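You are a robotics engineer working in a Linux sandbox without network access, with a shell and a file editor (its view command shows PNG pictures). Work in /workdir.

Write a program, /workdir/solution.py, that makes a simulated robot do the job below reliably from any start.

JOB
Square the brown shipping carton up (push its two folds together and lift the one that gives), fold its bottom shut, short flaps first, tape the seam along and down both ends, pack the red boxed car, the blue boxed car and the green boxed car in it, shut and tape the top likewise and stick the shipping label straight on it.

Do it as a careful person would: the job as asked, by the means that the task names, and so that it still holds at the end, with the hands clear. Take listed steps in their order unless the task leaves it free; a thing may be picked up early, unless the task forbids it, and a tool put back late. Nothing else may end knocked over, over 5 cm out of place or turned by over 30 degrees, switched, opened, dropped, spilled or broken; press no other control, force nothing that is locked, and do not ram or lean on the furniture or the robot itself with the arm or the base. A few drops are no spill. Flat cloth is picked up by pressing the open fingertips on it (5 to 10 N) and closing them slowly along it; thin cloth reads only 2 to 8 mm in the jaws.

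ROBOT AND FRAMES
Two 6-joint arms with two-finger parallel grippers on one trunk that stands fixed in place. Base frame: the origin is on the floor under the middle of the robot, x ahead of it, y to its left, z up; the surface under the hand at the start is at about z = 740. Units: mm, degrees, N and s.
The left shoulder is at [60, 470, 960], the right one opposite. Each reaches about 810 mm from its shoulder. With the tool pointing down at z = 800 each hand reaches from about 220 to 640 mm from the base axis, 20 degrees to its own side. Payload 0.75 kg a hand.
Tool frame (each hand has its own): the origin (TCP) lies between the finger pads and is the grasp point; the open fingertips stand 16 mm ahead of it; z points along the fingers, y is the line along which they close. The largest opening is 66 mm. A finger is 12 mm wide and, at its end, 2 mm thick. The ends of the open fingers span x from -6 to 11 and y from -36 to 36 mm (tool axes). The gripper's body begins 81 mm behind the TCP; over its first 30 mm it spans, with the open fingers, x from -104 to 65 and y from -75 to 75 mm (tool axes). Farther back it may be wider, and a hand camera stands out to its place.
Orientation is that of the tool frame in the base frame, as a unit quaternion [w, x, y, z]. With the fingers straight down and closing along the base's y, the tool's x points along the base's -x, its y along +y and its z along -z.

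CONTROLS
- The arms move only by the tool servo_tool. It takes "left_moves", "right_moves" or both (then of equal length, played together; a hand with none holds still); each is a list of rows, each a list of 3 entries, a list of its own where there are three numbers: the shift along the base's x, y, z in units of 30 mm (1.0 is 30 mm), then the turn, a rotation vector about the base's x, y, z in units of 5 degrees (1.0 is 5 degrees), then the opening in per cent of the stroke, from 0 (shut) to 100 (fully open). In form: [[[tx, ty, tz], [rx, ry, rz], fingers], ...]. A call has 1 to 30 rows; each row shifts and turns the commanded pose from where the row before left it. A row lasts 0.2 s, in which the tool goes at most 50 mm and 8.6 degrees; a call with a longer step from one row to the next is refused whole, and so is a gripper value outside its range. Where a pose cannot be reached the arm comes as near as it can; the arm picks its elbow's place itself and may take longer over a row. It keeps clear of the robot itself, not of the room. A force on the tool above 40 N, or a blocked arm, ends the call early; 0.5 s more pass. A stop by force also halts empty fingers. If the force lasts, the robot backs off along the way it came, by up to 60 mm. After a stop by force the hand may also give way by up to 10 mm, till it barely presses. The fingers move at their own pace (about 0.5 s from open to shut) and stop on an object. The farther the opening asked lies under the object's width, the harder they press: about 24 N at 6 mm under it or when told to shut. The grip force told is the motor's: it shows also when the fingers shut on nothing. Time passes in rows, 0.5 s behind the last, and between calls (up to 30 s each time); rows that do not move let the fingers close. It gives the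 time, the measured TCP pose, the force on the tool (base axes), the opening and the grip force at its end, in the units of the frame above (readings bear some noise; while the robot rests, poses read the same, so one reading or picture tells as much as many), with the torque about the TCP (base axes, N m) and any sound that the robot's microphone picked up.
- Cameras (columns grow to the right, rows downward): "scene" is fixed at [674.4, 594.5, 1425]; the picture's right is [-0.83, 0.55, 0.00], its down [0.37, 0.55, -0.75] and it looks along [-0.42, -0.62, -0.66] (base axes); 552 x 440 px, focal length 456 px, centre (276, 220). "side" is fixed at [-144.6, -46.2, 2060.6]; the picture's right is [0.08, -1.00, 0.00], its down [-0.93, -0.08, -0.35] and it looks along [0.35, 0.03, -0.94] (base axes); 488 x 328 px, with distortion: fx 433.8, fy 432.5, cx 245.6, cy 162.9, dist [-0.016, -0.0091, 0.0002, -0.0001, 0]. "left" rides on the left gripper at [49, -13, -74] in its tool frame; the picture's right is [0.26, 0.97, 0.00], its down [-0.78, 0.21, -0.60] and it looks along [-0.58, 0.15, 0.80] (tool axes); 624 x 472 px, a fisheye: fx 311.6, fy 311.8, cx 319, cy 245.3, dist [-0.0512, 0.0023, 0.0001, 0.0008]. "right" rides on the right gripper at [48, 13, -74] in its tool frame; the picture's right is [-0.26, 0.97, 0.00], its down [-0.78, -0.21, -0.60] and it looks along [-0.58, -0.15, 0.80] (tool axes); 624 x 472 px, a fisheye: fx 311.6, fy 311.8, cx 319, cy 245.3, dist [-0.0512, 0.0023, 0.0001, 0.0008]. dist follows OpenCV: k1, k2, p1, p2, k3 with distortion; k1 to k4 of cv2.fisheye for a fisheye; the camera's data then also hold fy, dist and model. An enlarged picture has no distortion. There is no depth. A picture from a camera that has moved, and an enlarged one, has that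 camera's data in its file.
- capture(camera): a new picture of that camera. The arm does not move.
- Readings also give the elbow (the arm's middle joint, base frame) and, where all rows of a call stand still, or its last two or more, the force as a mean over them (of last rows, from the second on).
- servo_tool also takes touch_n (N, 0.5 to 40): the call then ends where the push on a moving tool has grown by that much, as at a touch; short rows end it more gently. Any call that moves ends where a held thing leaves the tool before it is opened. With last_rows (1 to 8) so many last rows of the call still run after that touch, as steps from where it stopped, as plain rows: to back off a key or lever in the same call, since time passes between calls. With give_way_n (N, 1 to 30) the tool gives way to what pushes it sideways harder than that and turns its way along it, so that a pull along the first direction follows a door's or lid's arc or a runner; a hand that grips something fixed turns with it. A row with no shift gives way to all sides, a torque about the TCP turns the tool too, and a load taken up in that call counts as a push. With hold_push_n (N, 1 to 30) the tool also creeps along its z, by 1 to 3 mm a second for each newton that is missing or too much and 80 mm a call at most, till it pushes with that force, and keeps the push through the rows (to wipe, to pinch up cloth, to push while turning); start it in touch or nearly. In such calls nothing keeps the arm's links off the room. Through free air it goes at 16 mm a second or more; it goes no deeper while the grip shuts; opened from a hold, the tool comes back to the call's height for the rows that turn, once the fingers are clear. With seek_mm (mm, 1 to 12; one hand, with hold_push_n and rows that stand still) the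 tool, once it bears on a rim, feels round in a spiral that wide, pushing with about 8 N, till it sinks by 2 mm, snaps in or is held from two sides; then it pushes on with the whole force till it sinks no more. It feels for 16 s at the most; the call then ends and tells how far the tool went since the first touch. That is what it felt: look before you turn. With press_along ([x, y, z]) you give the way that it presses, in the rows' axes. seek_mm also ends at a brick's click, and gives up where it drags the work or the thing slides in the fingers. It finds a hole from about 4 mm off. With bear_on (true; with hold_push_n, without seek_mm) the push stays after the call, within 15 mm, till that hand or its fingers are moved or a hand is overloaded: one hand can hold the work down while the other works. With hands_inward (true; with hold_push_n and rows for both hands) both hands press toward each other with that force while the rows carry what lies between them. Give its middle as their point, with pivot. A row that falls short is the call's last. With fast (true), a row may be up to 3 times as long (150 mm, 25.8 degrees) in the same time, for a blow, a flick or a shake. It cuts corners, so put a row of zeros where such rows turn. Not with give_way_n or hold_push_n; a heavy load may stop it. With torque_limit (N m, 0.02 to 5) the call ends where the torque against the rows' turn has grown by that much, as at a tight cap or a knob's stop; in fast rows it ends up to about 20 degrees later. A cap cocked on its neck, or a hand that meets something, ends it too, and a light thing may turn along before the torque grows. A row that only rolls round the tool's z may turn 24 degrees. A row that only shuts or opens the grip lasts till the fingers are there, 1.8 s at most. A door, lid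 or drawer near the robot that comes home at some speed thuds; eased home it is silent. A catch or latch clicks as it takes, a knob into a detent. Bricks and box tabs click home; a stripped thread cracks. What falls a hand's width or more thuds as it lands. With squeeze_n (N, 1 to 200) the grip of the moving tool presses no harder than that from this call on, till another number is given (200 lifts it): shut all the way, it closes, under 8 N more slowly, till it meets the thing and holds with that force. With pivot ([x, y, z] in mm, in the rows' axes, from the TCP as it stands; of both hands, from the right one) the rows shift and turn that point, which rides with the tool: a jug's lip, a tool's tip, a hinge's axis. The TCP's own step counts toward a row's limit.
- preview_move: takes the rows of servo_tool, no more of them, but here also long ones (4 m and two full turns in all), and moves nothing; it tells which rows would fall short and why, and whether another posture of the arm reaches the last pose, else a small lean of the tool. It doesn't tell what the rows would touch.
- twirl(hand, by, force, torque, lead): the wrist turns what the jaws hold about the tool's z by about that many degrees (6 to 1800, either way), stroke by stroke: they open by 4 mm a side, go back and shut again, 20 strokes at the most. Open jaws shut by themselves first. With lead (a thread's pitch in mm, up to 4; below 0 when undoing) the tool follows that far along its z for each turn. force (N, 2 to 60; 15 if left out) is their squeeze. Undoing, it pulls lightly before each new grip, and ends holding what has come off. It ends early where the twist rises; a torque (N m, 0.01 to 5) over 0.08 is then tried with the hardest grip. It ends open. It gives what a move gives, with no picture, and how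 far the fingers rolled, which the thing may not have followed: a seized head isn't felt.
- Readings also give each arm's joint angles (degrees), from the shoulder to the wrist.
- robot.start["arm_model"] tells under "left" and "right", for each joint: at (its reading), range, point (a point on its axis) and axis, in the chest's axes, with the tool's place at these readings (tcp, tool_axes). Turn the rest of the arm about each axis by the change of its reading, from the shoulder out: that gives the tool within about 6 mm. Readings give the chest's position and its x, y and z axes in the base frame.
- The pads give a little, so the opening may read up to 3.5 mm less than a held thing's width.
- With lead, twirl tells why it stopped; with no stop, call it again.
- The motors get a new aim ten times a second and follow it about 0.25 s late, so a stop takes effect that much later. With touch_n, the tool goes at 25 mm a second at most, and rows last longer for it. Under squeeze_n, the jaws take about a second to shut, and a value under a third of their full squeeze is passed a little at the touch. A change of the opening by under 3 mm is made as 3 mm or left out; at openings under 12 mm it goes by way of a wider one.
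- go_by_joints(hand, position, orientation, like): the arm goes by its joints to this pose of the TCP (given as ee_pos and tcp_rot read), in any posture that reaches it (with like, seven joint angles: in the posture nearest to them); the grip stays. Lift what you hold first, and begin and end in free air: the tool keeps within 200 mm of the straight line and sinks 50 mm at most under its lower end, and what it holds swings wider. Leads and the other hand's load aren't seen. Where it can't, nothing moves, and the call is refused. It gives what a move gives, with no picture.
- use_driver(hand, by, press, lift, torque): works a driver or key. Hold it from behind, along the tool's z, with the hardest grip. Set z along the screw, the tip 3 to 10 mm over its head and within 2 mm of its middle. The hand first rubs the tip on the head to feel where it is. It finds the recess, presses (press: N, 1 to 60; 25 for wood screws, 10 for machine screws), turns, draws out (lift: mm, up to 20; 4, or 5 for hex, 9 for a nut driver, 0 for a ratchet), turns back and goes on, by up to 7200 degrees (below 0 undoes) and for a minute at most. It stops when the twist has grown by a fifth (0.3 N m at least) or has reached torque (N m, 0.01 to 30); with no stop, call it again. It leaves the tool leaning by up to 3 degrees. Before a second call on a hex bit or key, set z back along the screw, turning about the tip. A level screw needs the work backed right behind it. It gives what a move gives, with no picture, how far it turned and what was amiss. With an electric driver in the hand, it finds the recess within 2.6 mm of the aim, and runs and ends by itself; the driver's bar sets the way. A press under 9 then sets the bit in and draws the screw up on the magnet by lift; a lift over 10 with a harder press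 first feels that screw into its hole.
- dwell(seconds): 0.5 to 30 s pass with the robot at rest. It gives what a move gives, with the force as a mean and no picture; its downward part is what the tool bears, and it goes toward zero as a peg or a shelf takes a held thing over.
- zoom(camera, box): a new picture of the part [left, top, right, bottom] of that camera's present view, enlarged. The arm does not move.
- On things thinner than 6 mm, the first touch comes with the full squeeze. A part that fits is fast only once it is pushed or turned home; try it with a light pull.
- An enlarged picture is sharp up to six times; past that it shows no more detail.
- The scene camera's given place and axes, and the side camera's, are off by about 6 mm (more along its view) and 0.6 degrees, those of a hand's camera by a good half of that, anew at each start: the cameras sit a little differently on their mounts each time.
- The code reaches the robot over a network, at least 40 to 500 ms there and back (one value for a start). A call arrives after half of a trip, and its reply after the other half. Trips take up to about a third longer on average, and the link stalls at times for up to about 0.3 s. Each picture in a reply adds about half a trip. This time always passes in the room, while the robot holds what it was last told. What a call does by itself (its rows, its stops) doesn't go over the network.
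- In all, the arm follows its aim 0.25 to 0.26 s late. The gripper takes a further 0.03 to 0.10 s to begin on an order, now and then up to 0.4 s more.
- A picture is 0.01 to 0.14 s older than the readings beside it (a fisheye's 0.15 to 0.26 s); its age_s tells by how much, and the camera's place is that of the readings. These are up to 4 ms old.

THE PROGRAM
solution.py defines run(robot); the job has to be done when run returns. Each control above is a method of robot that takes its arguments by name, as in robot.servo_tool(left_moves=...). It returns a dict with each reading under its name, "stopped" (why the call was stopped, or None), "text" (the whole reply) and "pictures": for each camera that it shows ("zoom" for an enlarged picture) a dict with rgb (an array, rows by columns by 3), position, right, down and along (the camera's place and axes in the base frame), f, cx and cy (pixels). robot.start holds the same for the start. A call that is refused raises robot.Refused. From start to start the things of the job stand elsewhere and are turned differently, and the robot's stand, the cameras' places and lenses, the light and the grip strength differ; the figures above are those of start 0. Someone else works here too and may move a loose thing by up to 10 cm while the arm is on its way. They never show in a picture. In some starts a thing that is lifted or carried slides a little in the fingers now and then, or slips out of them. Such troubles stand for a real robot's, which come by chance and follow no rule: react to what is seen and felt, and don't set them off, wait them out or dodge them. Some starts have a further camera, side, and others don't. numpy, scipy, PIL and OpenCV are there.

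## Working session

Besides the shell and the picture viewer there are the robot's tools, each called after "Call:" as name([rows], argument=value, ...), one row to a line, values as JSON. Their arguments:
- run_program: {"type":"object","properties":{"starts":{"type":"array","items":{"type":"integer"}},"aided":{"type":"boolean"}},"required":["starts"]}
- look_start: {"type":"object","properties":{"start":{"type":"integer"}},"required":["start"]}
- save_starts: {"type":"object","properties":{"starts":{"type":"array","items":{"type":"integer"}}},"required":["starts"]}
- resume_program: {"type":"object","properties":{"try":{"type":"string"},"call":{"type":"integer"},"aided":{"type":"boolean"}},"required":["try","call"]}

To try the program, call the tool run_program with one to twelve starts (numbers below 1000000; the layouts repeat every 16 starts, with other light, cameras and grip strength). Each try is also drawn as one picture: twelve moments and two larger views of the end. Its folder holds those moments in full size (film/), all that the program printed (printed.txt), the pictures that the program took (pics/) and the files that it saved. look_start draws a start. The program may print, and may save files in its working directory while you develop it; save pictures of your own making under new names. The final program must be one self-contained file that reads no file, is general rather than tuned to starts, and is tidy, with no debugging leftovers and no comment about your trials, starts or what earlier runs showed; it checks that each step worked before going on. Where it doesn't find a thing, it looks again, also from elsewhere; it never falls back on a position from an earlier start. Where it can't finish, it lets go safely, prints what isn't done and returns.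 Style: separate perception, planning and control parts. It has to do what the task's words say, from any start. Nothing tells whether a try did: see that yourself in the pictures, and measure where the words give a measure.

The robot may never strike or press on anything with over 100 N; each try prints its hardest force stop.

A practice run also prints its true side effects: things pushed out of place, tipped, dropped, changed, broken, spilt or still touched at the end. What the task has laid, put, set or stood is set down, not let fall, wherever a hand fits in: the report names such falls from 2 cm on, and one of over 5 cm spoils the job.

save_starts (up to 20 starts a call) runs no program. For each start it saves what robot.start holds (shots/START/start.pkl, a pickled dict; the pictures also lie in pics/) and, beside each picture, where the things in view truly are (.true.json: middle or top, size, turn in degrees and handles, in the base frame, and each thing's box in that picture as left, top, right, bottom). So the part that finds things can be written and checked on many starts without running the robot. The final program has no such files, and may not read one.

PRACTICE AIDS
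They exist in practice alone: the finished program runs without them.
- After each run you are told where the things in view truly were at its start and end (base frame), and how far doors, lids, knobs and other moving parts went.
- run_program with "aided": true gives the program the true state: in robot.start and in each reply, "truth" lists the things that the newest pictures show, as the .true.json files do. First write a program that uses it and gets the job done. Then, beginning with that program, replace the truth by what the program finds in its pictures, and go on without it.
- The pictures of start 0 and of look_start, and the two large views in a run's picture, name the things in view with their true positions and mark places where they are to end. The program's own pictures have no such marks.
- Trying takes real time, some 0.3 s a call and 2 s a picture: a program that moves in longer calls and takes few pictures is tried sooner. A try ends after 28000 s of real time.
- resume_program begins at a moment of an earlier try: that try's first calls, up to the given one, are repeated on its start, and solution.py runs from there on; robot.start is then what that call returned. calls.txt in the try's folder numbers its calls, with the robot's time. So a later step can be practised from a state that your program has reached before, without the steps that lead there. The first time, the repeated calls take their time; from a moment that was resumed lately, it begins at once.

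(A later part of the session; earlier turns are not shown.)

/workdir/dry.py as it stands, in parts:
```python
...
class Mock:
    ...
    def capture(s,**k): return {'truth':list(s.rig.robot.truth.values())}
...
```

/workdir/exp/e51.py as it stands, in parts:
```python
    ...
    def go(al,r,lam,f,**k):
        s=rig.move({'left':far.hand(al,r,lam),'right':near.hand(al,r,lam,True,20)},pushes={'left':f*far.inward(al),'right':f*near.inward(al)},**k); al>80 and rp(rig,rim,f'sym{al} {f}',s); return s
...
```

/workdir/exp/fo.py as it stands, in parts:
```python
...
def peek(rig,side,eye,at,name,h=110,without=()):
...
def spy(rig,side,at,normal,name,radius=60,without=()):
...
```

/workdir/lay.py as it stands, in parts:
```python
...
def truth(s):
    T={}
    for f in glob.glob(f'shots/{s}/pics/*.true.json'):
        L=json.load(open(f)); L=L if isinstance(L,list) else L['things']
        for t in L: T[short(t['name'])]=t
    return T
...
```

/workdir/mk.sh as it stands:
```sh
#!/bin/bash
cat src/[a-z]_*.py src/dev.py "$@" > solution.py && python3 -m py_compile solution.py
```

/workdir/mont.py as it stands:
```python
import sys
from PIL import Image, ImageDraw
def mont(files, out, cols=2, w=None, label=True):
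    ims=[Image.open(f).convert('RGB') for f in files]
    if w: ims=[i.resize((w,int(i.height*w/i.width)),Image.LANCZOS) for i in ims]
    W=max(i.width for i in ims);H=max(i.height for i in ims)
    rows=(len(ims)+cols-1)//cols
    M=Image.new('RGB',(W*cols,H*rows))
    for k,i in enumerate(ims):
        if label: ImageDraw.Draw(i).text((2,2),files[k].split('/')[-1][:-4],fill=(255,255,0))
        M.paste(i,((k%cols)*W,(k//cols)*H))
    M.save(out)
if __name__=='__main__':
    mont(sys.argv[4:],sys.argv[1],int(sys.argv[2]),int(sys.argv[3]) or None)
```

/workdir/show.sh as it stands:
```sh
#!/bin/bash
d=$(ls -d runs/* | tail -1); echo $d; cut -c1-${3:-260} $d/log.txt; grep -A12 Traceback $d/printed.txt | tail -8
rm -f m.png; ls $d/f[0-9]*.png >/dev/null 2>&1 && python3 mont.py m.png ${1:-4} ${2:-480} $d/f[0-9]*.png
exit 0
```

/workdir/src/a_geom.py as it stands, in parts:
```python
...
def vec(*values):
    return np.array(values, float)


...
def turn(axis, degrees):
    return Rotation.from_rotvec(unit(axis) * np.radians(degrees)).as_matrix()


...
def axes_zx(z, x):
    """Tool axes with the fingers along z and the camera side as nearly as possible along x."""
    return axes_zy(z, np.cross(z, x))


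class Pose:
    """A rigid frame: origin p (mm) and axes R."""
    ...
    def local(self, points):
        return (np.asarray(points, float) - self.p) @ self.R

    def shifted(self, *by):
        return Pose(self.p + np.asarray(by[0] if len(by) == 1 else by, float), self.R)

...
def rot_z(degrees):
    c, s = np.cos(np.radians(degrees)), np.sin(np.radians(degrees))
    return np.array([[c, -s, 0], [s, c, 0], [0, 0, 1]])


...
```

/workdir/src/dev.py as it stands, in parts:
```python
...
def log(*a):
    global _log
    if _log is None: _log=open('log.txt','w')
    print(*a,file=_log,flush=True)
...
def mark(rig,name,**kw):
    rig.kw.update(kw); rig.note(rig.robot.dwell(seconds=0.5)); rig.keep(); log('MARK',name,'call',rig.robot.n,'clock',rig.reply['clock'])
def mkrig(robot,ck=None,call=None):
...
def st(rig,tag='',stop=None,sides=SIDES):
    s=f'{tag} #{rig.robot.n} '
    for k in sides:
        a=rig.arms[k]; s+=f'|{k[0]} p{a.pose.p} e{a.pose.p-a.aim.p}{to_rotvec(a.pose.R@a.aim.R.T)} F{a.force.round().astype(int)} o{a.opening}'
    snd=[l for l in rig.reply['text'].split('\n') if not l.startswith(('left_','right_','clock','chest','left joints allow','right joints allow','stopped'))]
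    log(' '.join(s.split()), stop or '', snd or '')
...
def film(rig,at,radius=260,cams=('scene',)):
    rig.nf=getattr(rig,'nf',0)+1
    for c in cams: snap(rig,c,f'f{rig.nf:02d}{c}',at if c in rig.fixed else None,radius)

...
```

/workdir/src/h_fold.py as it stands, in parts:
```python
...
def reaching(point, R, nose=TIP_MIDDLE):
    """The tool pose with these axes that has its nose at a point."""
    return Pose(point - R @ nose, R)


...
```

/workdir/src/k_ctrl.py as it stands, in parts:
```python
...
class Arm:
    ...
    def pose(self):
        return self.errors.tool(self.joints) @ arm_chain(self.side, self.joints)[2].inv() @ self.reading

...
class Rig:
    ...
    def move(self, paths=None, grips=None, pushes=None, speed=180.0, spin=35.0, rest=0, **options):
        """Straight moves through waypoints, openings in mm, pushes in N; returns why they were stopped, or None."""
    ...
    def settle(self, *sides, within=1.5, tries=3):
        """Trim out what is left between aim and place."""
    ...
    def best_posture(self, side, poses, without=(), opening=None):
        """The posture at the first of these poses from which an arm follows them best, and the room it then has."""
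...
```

Call:
resume_program(try="074_start1", call=537, aided=true)

```text
start 1: the program ran to its end; ended at 977 s after 93 calls; force stops 0; side effects: none; picture: runs/075_start1/film.png
truly, at the start (base frame, mm): brown shipping carton middle [495.0, 66.0, 742.0], turned -103.0 degrees; red boxed car middle [405.0, 366.0, 761.0], turned -53.0 degrees; brown shipping carton inside top [449.0, 76.0, 816.0], turned -103.0 degrees; blue boxed car middle [659.0, 246.0, 761.0], turned -18.0 degrees; green boxed car middle [543.0, 375.0, 761.0], turned -80.0 degrees; shipping label middle [643.0, -376.0, 815.0], turned -59.0 degrees; brown shipping carton left bottom flap middle [417.0, 112.0, 748.0], turned to 0.0 degrees (shut 90.0, open 0.0); brown shipping carton back bottom flap middle [375.0, -56.0, 751.0], turned to 0.0 degrees (shut 90.0, open 0.0); brown shipping carton front bottom flap middle [407.0, 86.0, 742.0], turned to 0.0 degrees (shut 90.0, open 0.0); brown shipping carton left wall middle [501.0, 93.0, 748.0], turned to 2.0 degrees (shut 90.0, open 0.0); brown shipping carton back wall middle [463.0, -75.0, 751.0], turned to 178.0 degrees (shut 90.0, open 0.0); brown shipping carton left top flap middle [585.0, 74.0, 748.0], turned to 0.0 degrees (shut 90.0, open 0.0); brown shipping carton front top flap middle [583.0, 46.0, 742.0], turned to 0.0 degrees (shut 90.0, open 0.0); brown shipping carton back top flap middle [551.0, -95.0, 751.0], turned to 0.0 degrees (shut 90.0, open 0.0)
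truly, at the end (base frame, mm): brown shipping carton middle [356.0, -86.0, 795.0], turned 151.0 degrees; red boxed car middle [455.0, -55.0, 769.0], turned 61.0 degrees; shipping label middle [643.0, -376.0, 815.0], turned -59.0 degrees; red tape gun middle [402.0, -345.0, 769.0], turned -69.0 degrees; guide pillar middle [405.0, -595.0, 775.0], turned -90.0 degrees; guide pillar middle [405.0, -655.0, 775.0], turned -90.0 degrees; cavity insert middle [485.0, -600.0, 753.0], turned 86.0 degrees; cavity insert middle [485.0, -675.0, 753.0], turned -90.0 degrees; brown shipping carton front top flap middle [374.0, -54.0, 848.0], turned to 90.3 degrees (shut 90.0, open 0.0); cavity insert middle [560.0, -600.0, 753.0], turned -87.0 degrees; brown shipping carton left top flap middle [449.0, -53.0, 844.0], turned to 90.0 degrees (shut 90.0, open 0.0); clamp bar middle [380.0, -755.0, 746.0], turned -3.0 degrees
truly, parts that move: brown shipping carton left bottom flap turns from 90 (shut) to 0 (open) degrees: 0 at the start, 0 to 89.8 on the way, 89.7 at the end; brown shipping carton back bottom flap turns from 90 (shut) to 0 (open) degrees: 0 at the start, 0 to 90 on the way, 90 at the end; brown shipping carton front bottom flap turns from 90 (shut) to 0 (open) degrees: 0 at the start, 0 to 90.1 on the way, 90 at the end; brown shipping carton left wall turns from 90 (shut) to 0 (open) degrees: 2 at the start, 2 to 89.9 on the way, 89.9 at the end; brown shipping carton back wall turns from 90 (shut) to 0 (open) degrees: 178 at the start, 90.1 to 178 on the way, 90.1 at the end; brown shipping carton left top flap turns from 90 (shut) to 0 (open) degrees: 0 at the start, -0.6 to 132.1 on the way, 90 at the end; brown shipping carton front top flap turns from 90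 (shut) to 0 (open) degrees: 0 at the start, -20.2 to 90.3 on the way, 90.3 at the end; brown shipping carton back top flap turns from 90 (shut) to 0 (open) degrees: 0 at the start, -20.9 to 90.3 on the way, 90.3 at the end
```

```bash
cd /workdir && ./show.sh 4 460 200 | grep -v "^tight" | sed 's/bbf=[0-9.]* //;s/fbf=[0-9.]* //;s/[lr]bf=[0-9.]* //g;s/lw=[0-9.]* //'
```

```text
runs/075_start1
sym90 8 #541 e [[1, 2, 2], [1, 2, 3]] F [[3, -2, -6], [-1, -7, -8]] ft [10, 10] gap 53  
     btf=90.3 ftf=90.3 ltf=90 rtf=90 carton[356, -88, 795] y150 t90
rel #544 e [[0, 0, -2], [-2, 0, -2]] F [[1, 0, 2], [-1, -11, 7]] ft [6, 7] gap 132  
     btf=52.6 ftf=52.6 ltf=87.1 rtf=87.1 carton[356, -88, 795] y150 t90
rim [393.1 -23.5 848.5] -30.0
G [ 386.9 -354.9  740. ] -69.0
hold #560 e [[-2, 1, 1], [0, 3, 0]] F [[5, -3, -19], [0, -1, 1]] ft [22, 9] gap 109  
     btf=90.3 ftf=90.3 ltf=90 rtf=90 carton[356, -88, 795] y150 t90
[13.5 -3.6 55.6] [[ 0.6 -0.   0.8]
 [-0.  -1.   0. ]
 [ 0.8 -0.  -0.6]]
MARK gun call 569 clock 887.3
near #574 e [[-2, 1, 1], [2, 2, 4]] F [[4, -2, -20], [0, 0, 1]] ft [23, 17] gap 129  
touch #575 e [[-2, 1, 1], [-8, 3, 0]] F [[6, -2, -23], [-7, -2, 1]] ft [26, 15] gap 118  ['heard: rip']
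up #576 e [[-2, 1, 1], [-9, 6, 3]] F [[6, -2, -23], [-8, -8, 6]] ft [26, 21] gap 115  ['heard: rip']
up #577 e [[-2, 1, 1], [-9, 4, 1]] F [[6, -2, -23], [-6, -3, 7]] ft [27, 15] gap 117  ['heard: rip']
ease #578 e [[-2, 1, 1], [-9, 6, 4]] F [[4, -2, -20], [-1, -2, 3]] ft [15, 19] gap 116  
off -9.170339395590958
same #579 e [[-2, 1, 1], [0, 4, 3]] F [[4, -2, -20], [-4, -6, 7]] ft [14, 18] gap 111  
edge #580 e [[-2, 1, 1], [-14, 6, 1]] F [[4, -2, -20], [1, 3, -1]] ft [18, 19] gap 94  
over #581 e [[-2, 1, 1], [-14, 5, -2]] F [[4, -2, -20], [0, 0, 1]] ft [16, 19] gap 74  
on #582 e [[-2, 1, 1], [-10, 6, 1]] F [[2, -1, -18], [2, 4, -16]] ft [15, 14] gap 70  ['heard: rip']
MARK on call 583 clock 904.5
top #585 e [[-2, 1, 1], [-9, 3, 1]] F [[2, -1, -18], [-2, -4, -2]] ft [16, 13] gap 17  ['heard: rip, rip']
     btf=90.3 ftf=90.3 ltf=90 rtf=90 carton[357, -88, 795] y150 t90
left off #588 e [[1, 0, 2], [-9, 1, 1]] F [[6, -4, -9], [1, 0, -5]] ft [6, 4] gap 19  
     btf=90.3 ftf=90.3 ltf=90 rtf=90 carton[356, -88, 795] y150 t90
MARK top call 590 clock 912.3
mid #592 e [[2, 1, 0], [-4, 1, 0]] F [[2, -1, 1], [-1, 7, -16]] ft [15, 8] gap 53  ['heard: rip, rip, rip']
     btf=90.3 ftf=90.3 ltf=90 rtf=90 carton[356, -88, 795] y150 t90
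hold2 #598 e [[-2, 4, 1], [-5, 1, 0]] F [[10, -4, -14], [-1, 5, -16]] ft [21, 7] gap 17  
     btf=90.3 ftf=90.3 ltf=90 rtf=90 carton[356, -88, 795] y150 t90
MARK hold2 call 600 clock 930.5
end #601 e [[-2, 4, 1], [-5, -3, -3]] F [[10, -4, -14], [-1, 6, -13]] ft [20, 12] gap 67  ['heard: rip, rip, rip']
     btf=90.3 ftf=90.3 ltf=90 rtf=90 carton[356, -88, 795] y150 t90
off #603 e [[-1, 3, 1], [-11, -2, -9]] F [[6, -2, -16], [0, -2, 2]] ft [28, 14] gap 90  
wall #604 e [[-1, 3, 1], [9, -3, -10]] F [[7, -4, -21], [5, -2, 3]] ft [26, 10] gap 84  ['heard: rip']
MARK wall call 605 clock 942.5
down #606 e [[-1, 3, 1], [10, 0, -5]] F [[7, -4, -22], [4, -3, 3]] ft [25, 4] gap 84  ['heard: rip']
    gun c [ 37.8 -16.1  37.9] h [-21.4  -2.3 -35.2] droop 51.0 side -8.4 []
MARK down call 609 clock 946.2
ease #610 e [[-1, 3, 1], [-3, -2, -8]] F [[7, -3, -16], [0, -1, 3]] ft [16, 12] gap 83  
away #611 e [[-1, 3, 1], [-5, 0, -6]] F [[7, -3, -16], [1, -2, 3]] ft [15, 16] gap 102  ['heard: snap']
     btf=90.3 ftf=90.3 ltf=90 rtf=90 carton[357, -89, 795] y150 t90
     ftf=90.3 ltf=90 carton[356, -86, 795] y151 t90
MARK taped call 630 clock 976.5
```

View /workdir/m.png

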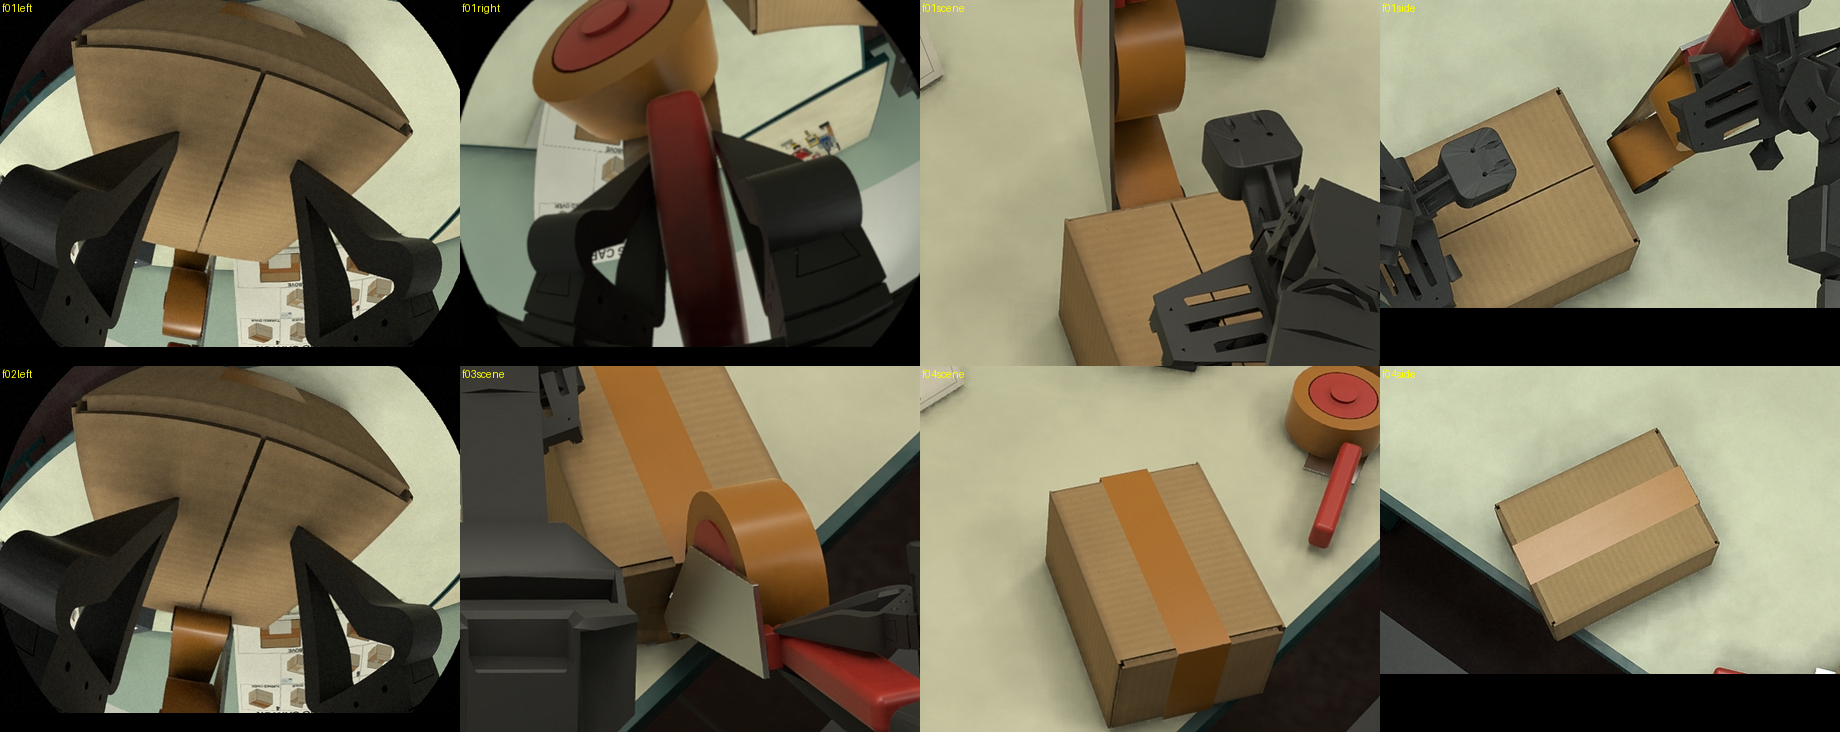

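```bash
cd /workdir && cat > exp/e52.py <<'EOF'
def run(robot):
    rig=mkrig(robot,'075_start1',630); R=rig.right; t=rig.robot.truth['shipping label']; Lb=Pose(t['centre'],rot_z(t['yaw'])); log(t,rig.robot.truth['label feeder'])
    R.grip=66
    for k,(eye,at) in enumerate((((0,-110,200),(0,0,0)),((0,-230,40),(0,-40,-10)),((-170,-120,20),(0,-40,-10)),((-60,-200,-25),(0,-40,-10)))):
        peek(rig,'right',Lb.at(eye),Lb.at(at),f'f{k:02d}',h=130)
    film(rig,Lb.p,110,('scene','side'))
EOF
./mk.sh exp/sq.py exp/fo.py exp/e52.py; python3 dry.py | cut -c1-90
```

```text
  swing right [  7.  19. 105. 102.  11. -75.] [ 17.  16. 106. 111. -14. -84.]
plan: no view f03
dry ok 12 s
```

Call:
resume_program(try="075_start1", call=630, aided=true)

```text
start 1: the program ran to its end; ended at 991 s after 10 calls; force stops 0; side effects: none; picture: runs/076_start1/film.png
truly, at the start (base frame, mm): brown shipping carton middle [495.0, 66.0, 742.0], turned -103.0 degrees; red boxed car middle [405.0, 366.0, 761.0], turned -53.0 degrees; brown shipping carton inside top [449.0, 76.0, 816.0], turned -103.0 degrees; blue boxed car middle [659.0, 246.0, 761.0], turned -18.0 degrees; green boxed car middle [543.0, 375.0, 761.0], turned -80.0 degrees; shipping label middle [643.0, -376.0, 815.0], turned -59.0 degrees; brown shipping carton left bottom flap middle [417.0, 112.0, 748.0], turned to 0.0 degrees (shut 90.0, open 0.0); brown shipping carton back bottom flap middle [375.0, -56.0, 751.0], turned to 0.0 degrees (shut 90.0, open 0.0); brown shipping carton front bottom flap middle [407.0, 86.0, 742.0], turned to 0.0 degrees (shut 90.0, open 0.0); brown shipping carton left wall middle [501.0, 93.0, 748.0], turned to 2.0 degrees (shut 90.0, open 0.0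); brown shipping carton back wall middle [463.0, -75.0, 751.0], turned to 178.0 degrees (shut 90.0, open 0.0); brown shipping carton left top flap middle [585.0, 74.0, 748.0], turned to 0.0 degrees (shut 90.0, open 0.0); brown shipping carton front top flap middle [583.0, 46.0, 742.0], turned to 0.0 degrees (shut 90.0, open 0.0); brown shipping carton back top flap middle [551.0, -95.0, 751.0], turned to 0.0 degrees (shut 90.0, open 0.0)
truly, at the end (base frame, mm): brown shipping carton middle [356.0, -86.0, 795.0], turned 151.0 degrees; brown shipping carton inside top [393.0, -22.0, 748.0], turned 151.0 degrees; green boxed car middle [394.0, -21.0, 765.0], turned -118.0 degrees; shipping label middle [643.0, -376.0, 815.0], turned -59.0 degrees; red tape gun middle [403.0, -346.0, 769.0], turned -68.0 degrees; label feeder middle [666.0, -362.0, 777.0], turned -59.0 degrees; cavity insert middle [560.0, -600.0, 753.0], turned -87.0 degrees; cavity insert middle [485.0, -600.0, 753.0], turned 86.0 degrees; guide pillar middle [405.0, -595.0, 775.0], turned -90.0 degrees; brown shipping carton left top flap middle [449.0, -53.0, 844.0], turned to 90.0 degrees (shut 90.0, open 0.0); brown shipping carton left bottom flap middle [449.0, -53.0, 745.0], turned to 89.7 degrees (shut 90.0, open 0.0); brown shipping carton front top flap middle [374.0, -54.0, 848.0], turned to 90.3 degrees (shut 90.0, open 0.0); guide pillar middle [405.0, -655.0, 775.0], turned -90.0 degrees; cavity insert middle [485.0, -675.0, 753.0], turned -90.0 degrees; cavity insert middle [560.0, -675.0, 753.0], turned 94.0 degrees; brown shipping carton back top flap middle [411.0, 11.0, 848.0], turned to 90.3 degrees (shut 90.0, open 0.0)
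truly, parts that move: brown shipping carton left bottom flap turns from 90 (shut) to 0 (open) degrees: 0 at the start, 0 to 89.7 on the way, 89.7 at the end; brown shipping carton back bottom flap turns from 90 (shut) to 0 (open) degrees: 0 at the start, 0 to 0 on the way, 0 at the end; brown shipping carton front bottom flap turns from 90 (shut) to 0 (open) degrees: 0 at the start, 0 to 0 on the way, 0 at the end; brown shipping carton left wall turns from 90 (shut) to 0 (open) degrees: 2 at the start, 2 to 2 on the way, 2 at the end; brown shipping carton back wall turns from 90 (shut) to 0 (open) degrees: 178 at the start, 90.1 to 178 on the way, 90.1 at the end; brown shipping carton left top flap turns from 90 (shut) to 0 (open) degrees: 0 at the start, 0 to 90 on the way, 90 at the end; brown shipping carton front top flap turns from 90 (shut) to 0 (open) degrees: 0 at the start, 0 to 90.3 on the way, 90.3 at the end; brown shipping carton back top flap turns from 90 (shut) to 0 (open) degrees: 0 at the start, 0 to 90.3 on the way, 90.3 at the end
```

```bash
cd /workdir && ./show.sh 3 600 600
```

```text
runs/076_start1
{'name': 'shipping label', 'centre': [643.0, -376.0, 815.0], 'size': [76.0, 114.0, 0.0], 'yaw': -59.0, 'tilt': 0, 'foot_top_z': [814.0, 816.0]} {'name': 'label feeder', 'centre': [666.0, -362.0, 777.0], 'size': [120.0, 118.0, 75.0], 'yaw': -59.0, 'tilt': 0, 'foot_top_z': [740.0, 815.0]}
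plan: no view f03
```

View /workdir/m.png

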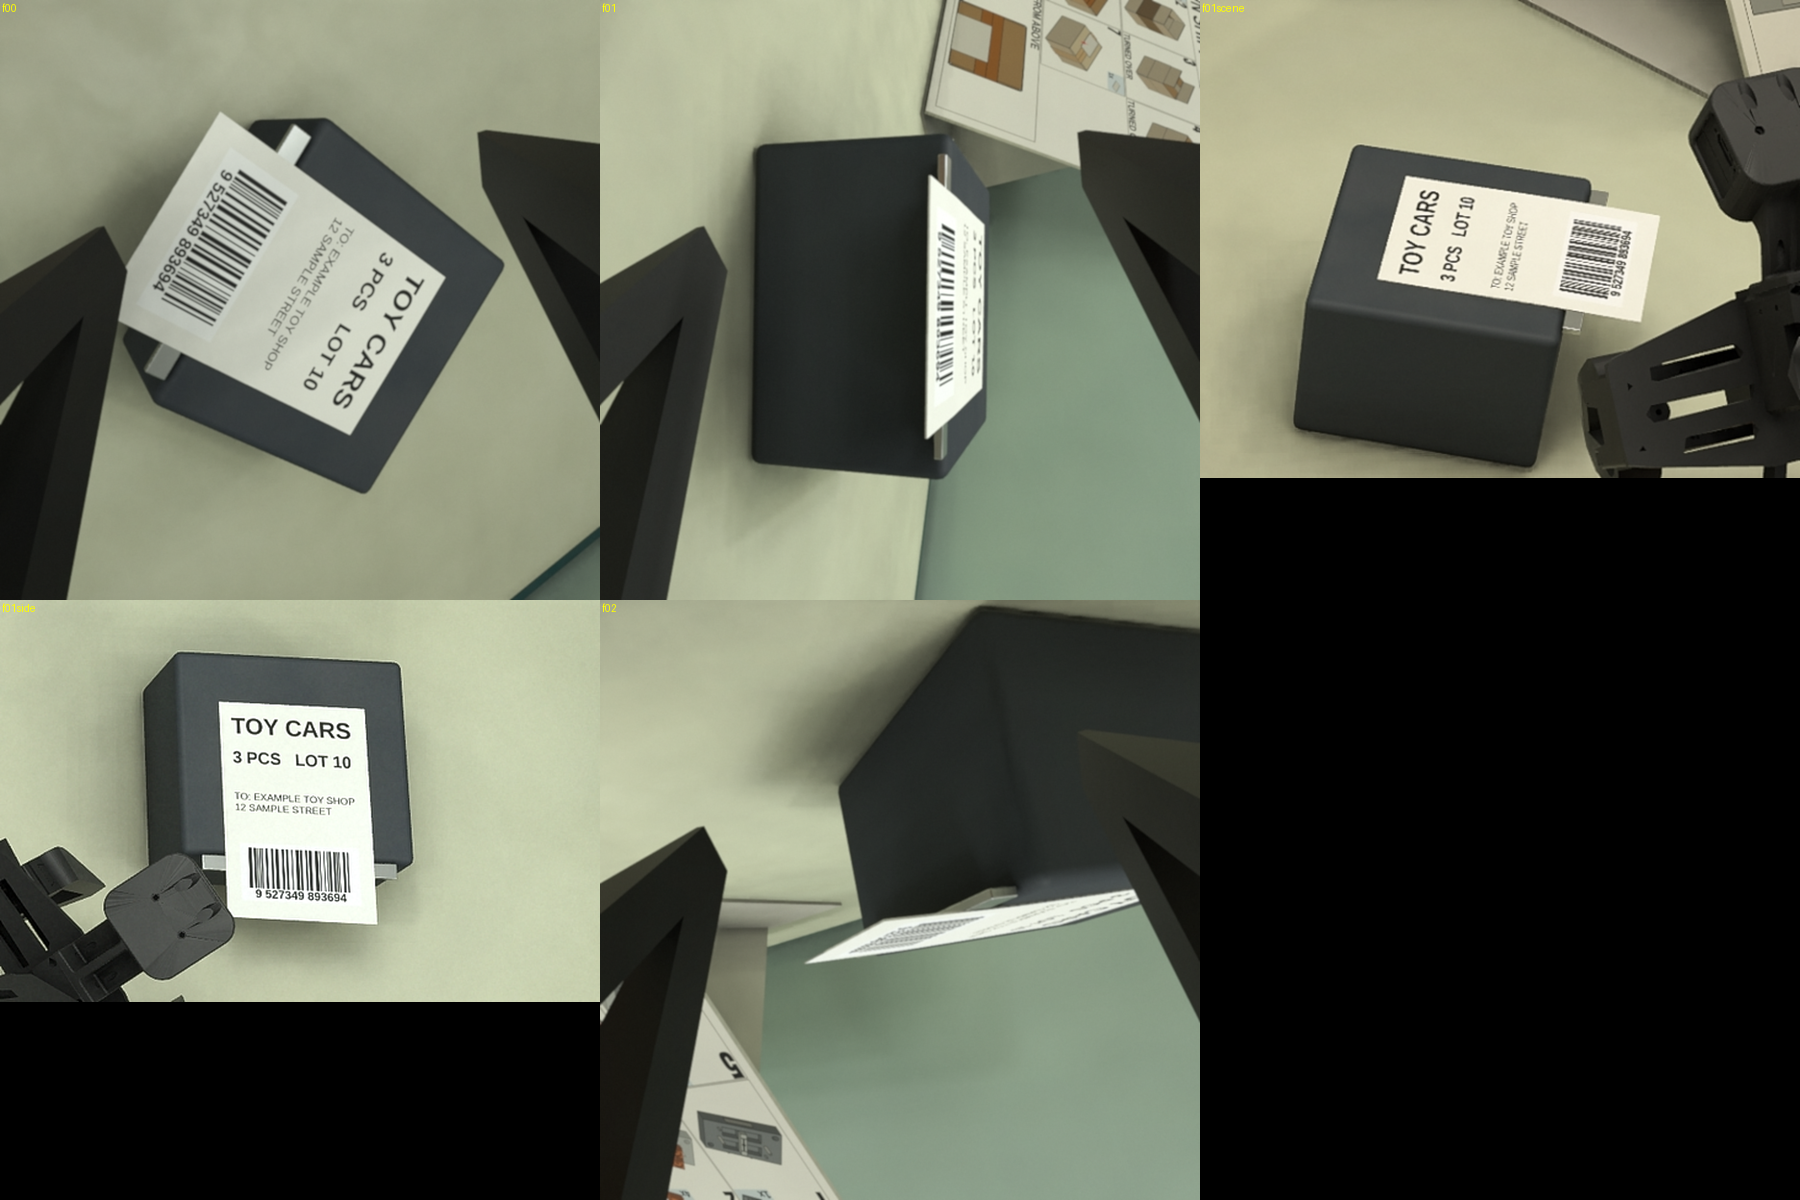

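```bash
cd /workdir && cat > exp/e53.py <<'EOF'
def run(robot):
    rig=mkrig(robot,'075_start1',630); t=rig.robot.truth['carton leaflet'] if 'carton leaflet' in rig.robot.truth else rig.robot.truth['leaflet']; log(t)
    F=Pose(t['centre'],rot_z(t['yaw'])); rig.right.grip=66
    spy(rig,'right',F.at(75,-70,-85),F.R@vec(0,-1,.7),'f01',95)
    spy(rig,'right',F.at(50,-15,0),F.R@vec(0,-1,.7),'f02',150)
EOF
./mk.sh exp/sq.py exp/fo.py exp/e53.py; python3 dry.py | cut -c1-90; ls runs/*/*leaf* pics/* 2>/dev/null | head
```

```text
plan f01 (247.68431236104254, np.float64(0.9022908688190164))
plan f02 (313.3937615674573, np.float64(0.927511614476153))
dry ok 14 s
runs/002_start0/leaf.png
runs/002_start0/leaf_r.png
```

View /workdir/runs/002_start0/leaf_r.png

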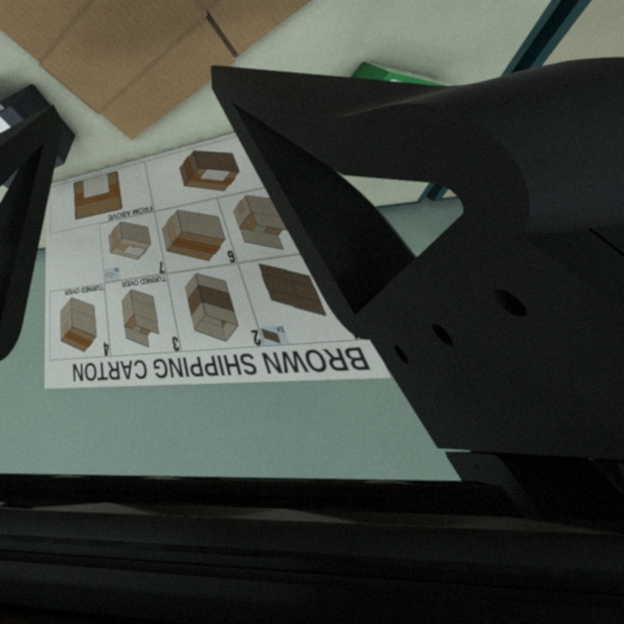

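```bash
cd /workdir && cat >> exp/fo.py <<'EOF'
def tlab(rig):
    for c in ('side','scene','right'):
        rig.robot.capture(camera=c); t=rig.robot.fresh.get('shipping label')
        if t: break
    t=rig.robot.truth['shipping label']; log('   label',t['centre'],t['size'],t['yaw'],t.get('tilt'),t.get('foot_top_z'),'in hand',rig.right.pose.local(t['centre'])); return Pose(t['centre'],rot_z(t['yaw']))
EOF
cat > exp/e53.py <<'EOF'
def run(robot):
    rig=mkrig(robot,'075_start1',630); t=rig.robot.truth['carton leaflet'] if 'carton leaflet' in rig.robot.truth else rig.robot.truth['leaflet']; R=rig.right
    F=Pose(t['centre'],rot_z(t['yaw'])); rig.right.grip=66
    spy(rig,'right',F.at(0,-70,-85),F.R@vec(0,-1,.7),'f00',190)
    Lb=tlab(rig); best=(None,-99)
    for cam in (1,-1):
        P=reaching(Lb.at(0,-43,0),axes_zx(turn(Lb.x,-25)@Lb.y,cam*Lb.x)); q,sc=rig.best_posture('right',[P.shifted(-40*Lb.y),P,P.shifted(0,0,100)],('label',),22); log('plan',q,sc)
        if sc>best[1]: best=(q,sc,P)
    q,sc,P=best; rig.go('right',q,grip=22,rest=2); rig.settle('right',within=1); mark(rig,'before',P=P,Lb=Lb); film(rig,Lb.p,110,('right',))
    rig.move({'right':P},speed=40,rest=2); rig.settle('right',within=1); st(rig,'at',None,('right',)); film(rig,Lb.p,110,('right','scene')); tlab(rig)
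    rig.move(grips={'right':0},rest=3); st(rig,'shut',None,('right',)); film(rig,Lb.p,110,('right','scene')); tlab(rig)
    rig.move({'right':P.shifted(0,0,30)},speed=30,rest=2); st(rig,'up',None,('right',)); film(rig,Lb.p,110,('right','scene')); tlab(rig)
    rig.move({'right':P.shifted(0,0,100)},speed=50,rest=2); st(rig,'up',None,('right',)); film(rig,Lb.at(0,0,70),130,('right','scene')); tlab(rig); mark(rig,'held')
EOF
./mk.sh exp/sq.py exp/fo.py exp/e53.py; python3 dry.py | cut -c1-90
```

```text
plan f00 (279.38979047923334, np.float64(0.8798196660060624))
plan [ -6.5  33.3 121.6 126.3  43.4 106.1] -6.208456054215887
plan [ -7.3  33.6 120.7 125.   43.4 -73. ] -2.45596722462166
  WARN t=19 right [ -7.  34. 121. 125.  43. -73.] gun nose 2
dry ok 27 s
```

```bash
cd /workdir && sed -i 's/turn(Lb.x,-25)/turn(Lb.x,-33)/' exp/e53.py; ./mk.sh exp/sq.py exp/fo.py exp/e53.py; python3 dry.py | cut -c1-90
```

```text
plan f00 (279.38979047923334, np.float64(0.8798196660060624))
plan [ -5.   29.8 119.6 117.3  32.6 116.6] 5.571298860277188
plan [ -5.8  30.2 118.7 115.7  32.7 -62.3] 8.71437972396086
dry ok 27 s
```

Call:
resume_program(try="075_start1", call=630, aided=true)

```text
start 1: the program crashed; ended at 985 s after 4 calls; force stops 0; side effects: none; picture: runs/077_start1/film.png
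truly, at the start (base frame, mm): brown shipping carton middle [495.0, 66.0, 742.0], turned -103.0 degrees; red boxed car middle [405.0, 366.0, 761.0], turned -53.0 degrees; brown shipping carton inside top [449.0, 76.0, 816.0], turned -103.0 degrees; blue boxed car middle [659.0, 246.0, 761.0], turned -18.0 degrees; green boxed car middle [543.0, 375.0, 761.0], turned -80.0 degrees; shipping label middle [643.0, -376.0, 815.0], turned -59.0 degrees; brown shipping carton left bottom flap middle [417.0, 112.0, 748.0], turned to 0.0 degrees (shut 90.0, open 0.0); brown shipping carton back bottom flap middle [375.0, -56.0, 751.0], turned to 0.0 degrees (shut 90.0, open 0.0); brown shipping carton front bottom flap middle [407.0, 86.0, 742.0], turned to 0.0 degrees (shut 90.0, open 0.0); brown shipping carton left wall middle [501.0, 93.0, 748.0], turned to 2.0 degrees (shut 90.0, open 0.0); brown shipping carton back wall middle [463.0, -75.0, 751.0], turned to 178.0 degrees (shut 90.0, open 0.0); brown shipping carton left top flap middle [585.0, 74.0, 748.0], turned to 0.0 degrees (shut 90.0, open 0.0); brown shipping carton front top flap middle [583.0, 46.0, 742.0], turned to 0.0 degrees (shut 90.0, open 0.0); brown shipping carton back top flap middle [551.0, -95.0, 751.0], turned to 0.0 degrees (shut 90.0, open 0.0)
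truly, at the end (base frame, mm): brown shipping carton middle [356.0, -86.0, 795.0], turned 151.0 degrees; shipping label middle [643.0, -376.0, 815.0], turned -59.0 degrees; brown shipping carton left wall middle [482.0, -71.0, 795.0], turned to 89.9 degrees (shut 90.0, open 0.0); brown shipping carton left top flap middle [449.0, -53.0, 844.0], turned to 90.0 degrees (shut 90.0, open 0.0); carton leaflet middle [868.0, 84.0, 873.0], turned -91.0 degrees; brown shipping carton back wall middle [429.0, 43.0, 795.0], turned to 90.1 degrees (shut 90.0, open 0.0); brown shipping carton back top flap middle [411.0, 11.0, 848.0], turned to 90.3 degrees (shut 90.0, open 0.0); brown shipping carton front top flap middle [374.0, -54.0, 848.0], turned to 90.3 degrees (shut 90.0, open 0.0); brown shipping carton right top flap middle [336.0, 10.0, 844.0], turned to 90.0 degrees (shut 90.0, open 0.0); brown shipping carton right wall middle [304.0, 28.0, 795.0], turned to 89.9 degrees (shut 90.0, open 0.0); label feeder middle [666.0, -362.0, 777.0], turned -59.0 degrees
truly, parts that move: brown shipping carton left bottom flap turns from 90 (shut) to 0 (open) degrees: 0 at the start, 0 to 0 on the way, 0 at the end; brown shipping carton back bottom flap turns from 90 (shut) to 0 (open) degrees: 0 at the start, 0 to 0 on the way, 0 at the end; brown shipping carton front bottom flap turns from 90 (shut) to 0 (open) degrees: 0 at the start, 0 to 0 on the way, 0 at the end; brown shipping carton left wall turns from 90 (shut) to 0 (open) degrees: 2 at the start, 2 to 89.9 on the way, 89.9 at the end; brown shipping carton back wall turns from 90 (shut) to 0 (open) degrees: 178 at the start, 90.1 to 178 on the way, 90.1 at the end; brown shipping carton left top flap turns from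 90 (shut) to 0 (open) degrees: 0 at the start, 0 to 90 on the way, 90 at the end; brown shipping carton front top flap turns from 90 (shut) to 0 (open) degrees: 0 at the start, 0 to 90.3 on the way, 90.3 at the end; brown shipping carton back top flap turns from 90 (shut) to 0 (open) degrees: 0 at the start, 0 to 90.3 on the way, 90.3 at the end
Traceback (most recent call last):
  File "solution.py", line 1384, in run
    spy(rig,'right',F.at(0,-70,-85),F.R@vec(0,-1,.7),'f00',190)
    ~~~^^^^^^^^^^^^^^^^^^^^^^^^^^^^^^^^^^^^^^^^^^^^^^^^^^^^^^^^
  File "solution.py", line 1343, in spy
    v=rig.look(side); c=v.pixels(at); h=311*radius/best[2]; zoomh(rig,side,name,(c[0]-h,c[1]-h,c[0]+h,c[1]+h))
                                                            ~~~~~^^^^^^^^^^^^^^^^^^^^^^^^^^^^^^^^^^^^^^^^^^^^^
  File "solution.py", line 1238, in zoomh
    v=rig.place(cam,View(rig.robot.zoom(camera=cam,box=[float(b) for b in box])['pictures']['zoom']))
                         ~~~~~~~~~~~~~~^^^^^^^^^^^^^^^^^^^^^^^^^^^^^^^^^^^^^^^^
  File "solution.py", line 1153, in g
    r=f(**kw); s.n+=1; s.take(r); return r
Refused: -41.692177057342434 is not a number from 0 to 472
```

```bash
cd /workdir && ./show.sh 4 480 200
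```

```text
runs/077_start1
plan f00 (279.38979047923334, np.float64(0.8798196660060624))
  File "solution.py", line 1384, in run
    spy(rig,'right',F.at(0,-70,-85),F.R@vec(0,-1,.7),'f00',190)
    ~~~^^^^^^^^^^^^^^^^^^^^^^^^^^^^^^^^^^^^^^^^^^^^^^^^^^^^^^^^
  File "solution.py", line 1343, in spy
    v=rig.look(side); c=v.pixels(at); h=311*radius/best[2]; zoomh(rig,side,name,(c[0]-h,c[1]-h,c[0]+h,c[1]+h))
                                                            ~~~~~^^^^^^^^^^^^^^^^^^^^^^^^^^^^^^^^^^^^^^^^^^^^^
  File "solution.py", line 1238, in zoomh
    v=rig.place(cam,View(rig.robot.zoom(camera=cam,box=[float(b) for b in box])['pictures']['zoom']))
```

View /workdir/m.png

```text
The path /workdir/m.png does not exist. Please provide a valid path.
```

```bash
cd /workdir && sed -i 's/box=\[float(b) for b in box\]/box=np.clip(box,0,(624,472,624,472)).tolist()/' src/dev.py; ./mk.sh exp/sq.py exp/fo.py exp/e53.py
```

```text
(no output)
```

Call:
resume_program(try="075_start1", call=630, aided=true)

```text
start 1: the program ran to its end; ended at 1019 s after 32 calls; force stops 0; side effects: ship label is still touched; picture: runs/078_start1/film.png
truly, at the start (base frame, mm): brown shipping carton middle [495.0, 66.0, 742.0], turned -103.0 degrees; red boxed car middle [405.0, 366.0, 761.0], turned -53.0 degrees; brown shipping carton inside top [449.0, 76.0, 816.0], turned -103.0 degrees; blue boxed car middle [659.0, 246.0, 761.0], turned -18.0 degrees; green boxed car middle [543.0, 375.0, 761.0], turned -80.0 degrees; shipping label middle [643.0, -376.0, 815.0], turned -59.0 degrees; brown shipping carton left bottom flap middle [417.0, 112.0, 748.0], turned to 0.0 degrees (shut 90.0, open 0.0); brown shipping carton back bottom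 flap middle [375.0, -56.0, 751.0], turned to 0.0 degrees (shut 90.0, open 0.0); brown shipping carton front bottom flap middle [407.0, 86.0, 742.0], turned to 0.0 degrees (shut 90.0, open 0.0); brown shipping carton left wall middle [501.0, 93.0, 748.0], turned to 2.0 degrees (shut 90.0, open 0.0); brown shipping carton back wall middle [463.0, -75.0, 751.0], turned to 178.0 degrees (shut 90.0, open 0.0); brown shipping carton left top flap middle [585.0, 74.0, 748.0], turned to 0.0 degrees (shut 90.0, open 0.0); brown shipping carton front top flap middle [583.0, 46.0, 742.0], turned to 0.0 degrees (shut 90.0, open 0.0); brown shipping carton back top flap middle [551.0, -95.0, 751.0], turned to 0.0 degrees (shut 90.0, open 0.0)
truly, at the end (base frame, mm): brown shipping carton middle [356.0, -86.0, 795.0], turned 151.0 degrees; shipping label middle [635.0, -382.0, 882.0], turned -59.0 degrees; label feeder middle [666.0, -362.0, 777.0], turned -59.0 degrees; red tape gun middle [403.0, -346.0, 769.0], turned -68.0 degrees; cavity insert middle [560.0, -600.0, 753.0], turned -87.0 degrees; cavity insert middle [485.0, -600.0, 753.0], turned 86.0 degrees; guide pillar middle [405.0, -595.0, 775.0], turned -90.0 degrees; cavity insert middle [560.0, -675.0, 753.0], turned 94.0 degrees; cavity insert middle [485.0, -675.0, 753.0], turned -90.0 degrees; guide pillar middle [405.0, -655.0, 775.0], turned -90.0 degrees; brown shipping carton left top flap middle [449.0, -53.0, 844.0], turned to 90.0 degrees (shut 90.0, open 0.0); brown shipping carton front top flap middle [374.0, -54.0, 848.0], turned to 90.3 degrees (shut 90.0, open 0.0); clamp bar middle [380.0, -755.0, 746.0], turned -3.0 degrees
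truly, parts that move: brown shipping carton left bottom flap turns from 90 (shut) to 0 (open) degrees: 0 at the start, 0 to 0 on the way, 0 at the end; brown shipping carton back bottom flap turns from 90 (shut) to 0 (open) degrees: 0 at the start, 0 to 0 on the way, 0 at the end; brown shipping carton front bottom flap turns from 90 (shut) to 0 (open) degrees: 0 at the start, 0 to 0 on the way, 0 at the end; brown shipping carton left wall turns from 90 (shut) to 0 (open) degrees: 2 at the start, 2 to 89.9 on the way, 89.9 at the end; brown shipping carton back wall turns from 90 (shut) to 0 (open) degrees: 178 at the start, 90.1 to 178 on the way, 90.1 at the end; brown shipping carton left top flap turns from 90 (shut) to 0 (open) degrees: 0 at the start, 0 to 90 on the way, 90 at the end; brown shipping carton front top flap turns from 90 (shut) to 0 (open) degrees: 0 at the start, 0 to 90.3 on the way, 90.3 at the end; brown shipping carton back top flap turns from 90 (shut) to 0 (open) degrees: 0 at the start, 0 to 90.3 on the way, 90.3 at the end
```

```bash
cd /workdir && ./show.sh 4 480 200
```

```text
runs/078_start1
plan f00 (279.38979047923334, np.float64(0.8798196660060624))
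   label [643.0, -376.0, 815.0] [76.0, 114.0, 0.0] -59.0 0 [814.0, 816.0] in hand [-129.1  320.7 -149.2]
plan [ -5.   29.8 119.6 117.3  32.6 116.6] 5.571298860277188
plan [ -5.8  30.2 118.7 115.7  32.7 -62.3] 8.71437972396086
MARK before call 641 clock 1001.6
at #646 |r p[ 595.5 -409.2 822.8] e[-0. -1. -1.5][ 0.1 0.2 -0.4] F[ 8 0 -7] o22.2  
   label [643.0, -376.0, 815.0] [76.0, 114.0, 0.0] -59.0 0 [814.0, 816.0] in hand [ 4.4 25.  52.6]
shut #650 |r p[ 598.4 -407.6 837.3] e[ 2.8 0.7 13. ][ 0.8 -1.3 -0.2] F[-4 -1 5] o0.0  
   label [646.0, -374.0, 825.0] [76.0, 114.0, 0.0] -58.0 0 [815.0, 835.0] in hand [ 4.4 19.9 56. ]
up #654 |r p[ 594.1 -407.8 850.8] e[-1.4 0.5 -3.5][ 0.2 0.5 -0.1] F[ 7 0 -8] o0.0  
   label [642.0, -375.0, 832.0] [76.0, 114.0, 0.0] -58.0 16 [815.0, 849.0] in hand [ 3.4 16.2 58.7]
up #658 |r p[ 596.7 -408.6 922.4] e[ 1.1 -0.4 -1.8][ 0.3 0. -0.1] F[ 3 -1 -5] o0.0  
   label [635.0, -382.0, 882.0] [76.0, 114.0, 0.0] -59.0 46 [843.0, 920.0] in hand [ 3.  -8.7 61. ]
MARK held call 662 clock 1018.8
```

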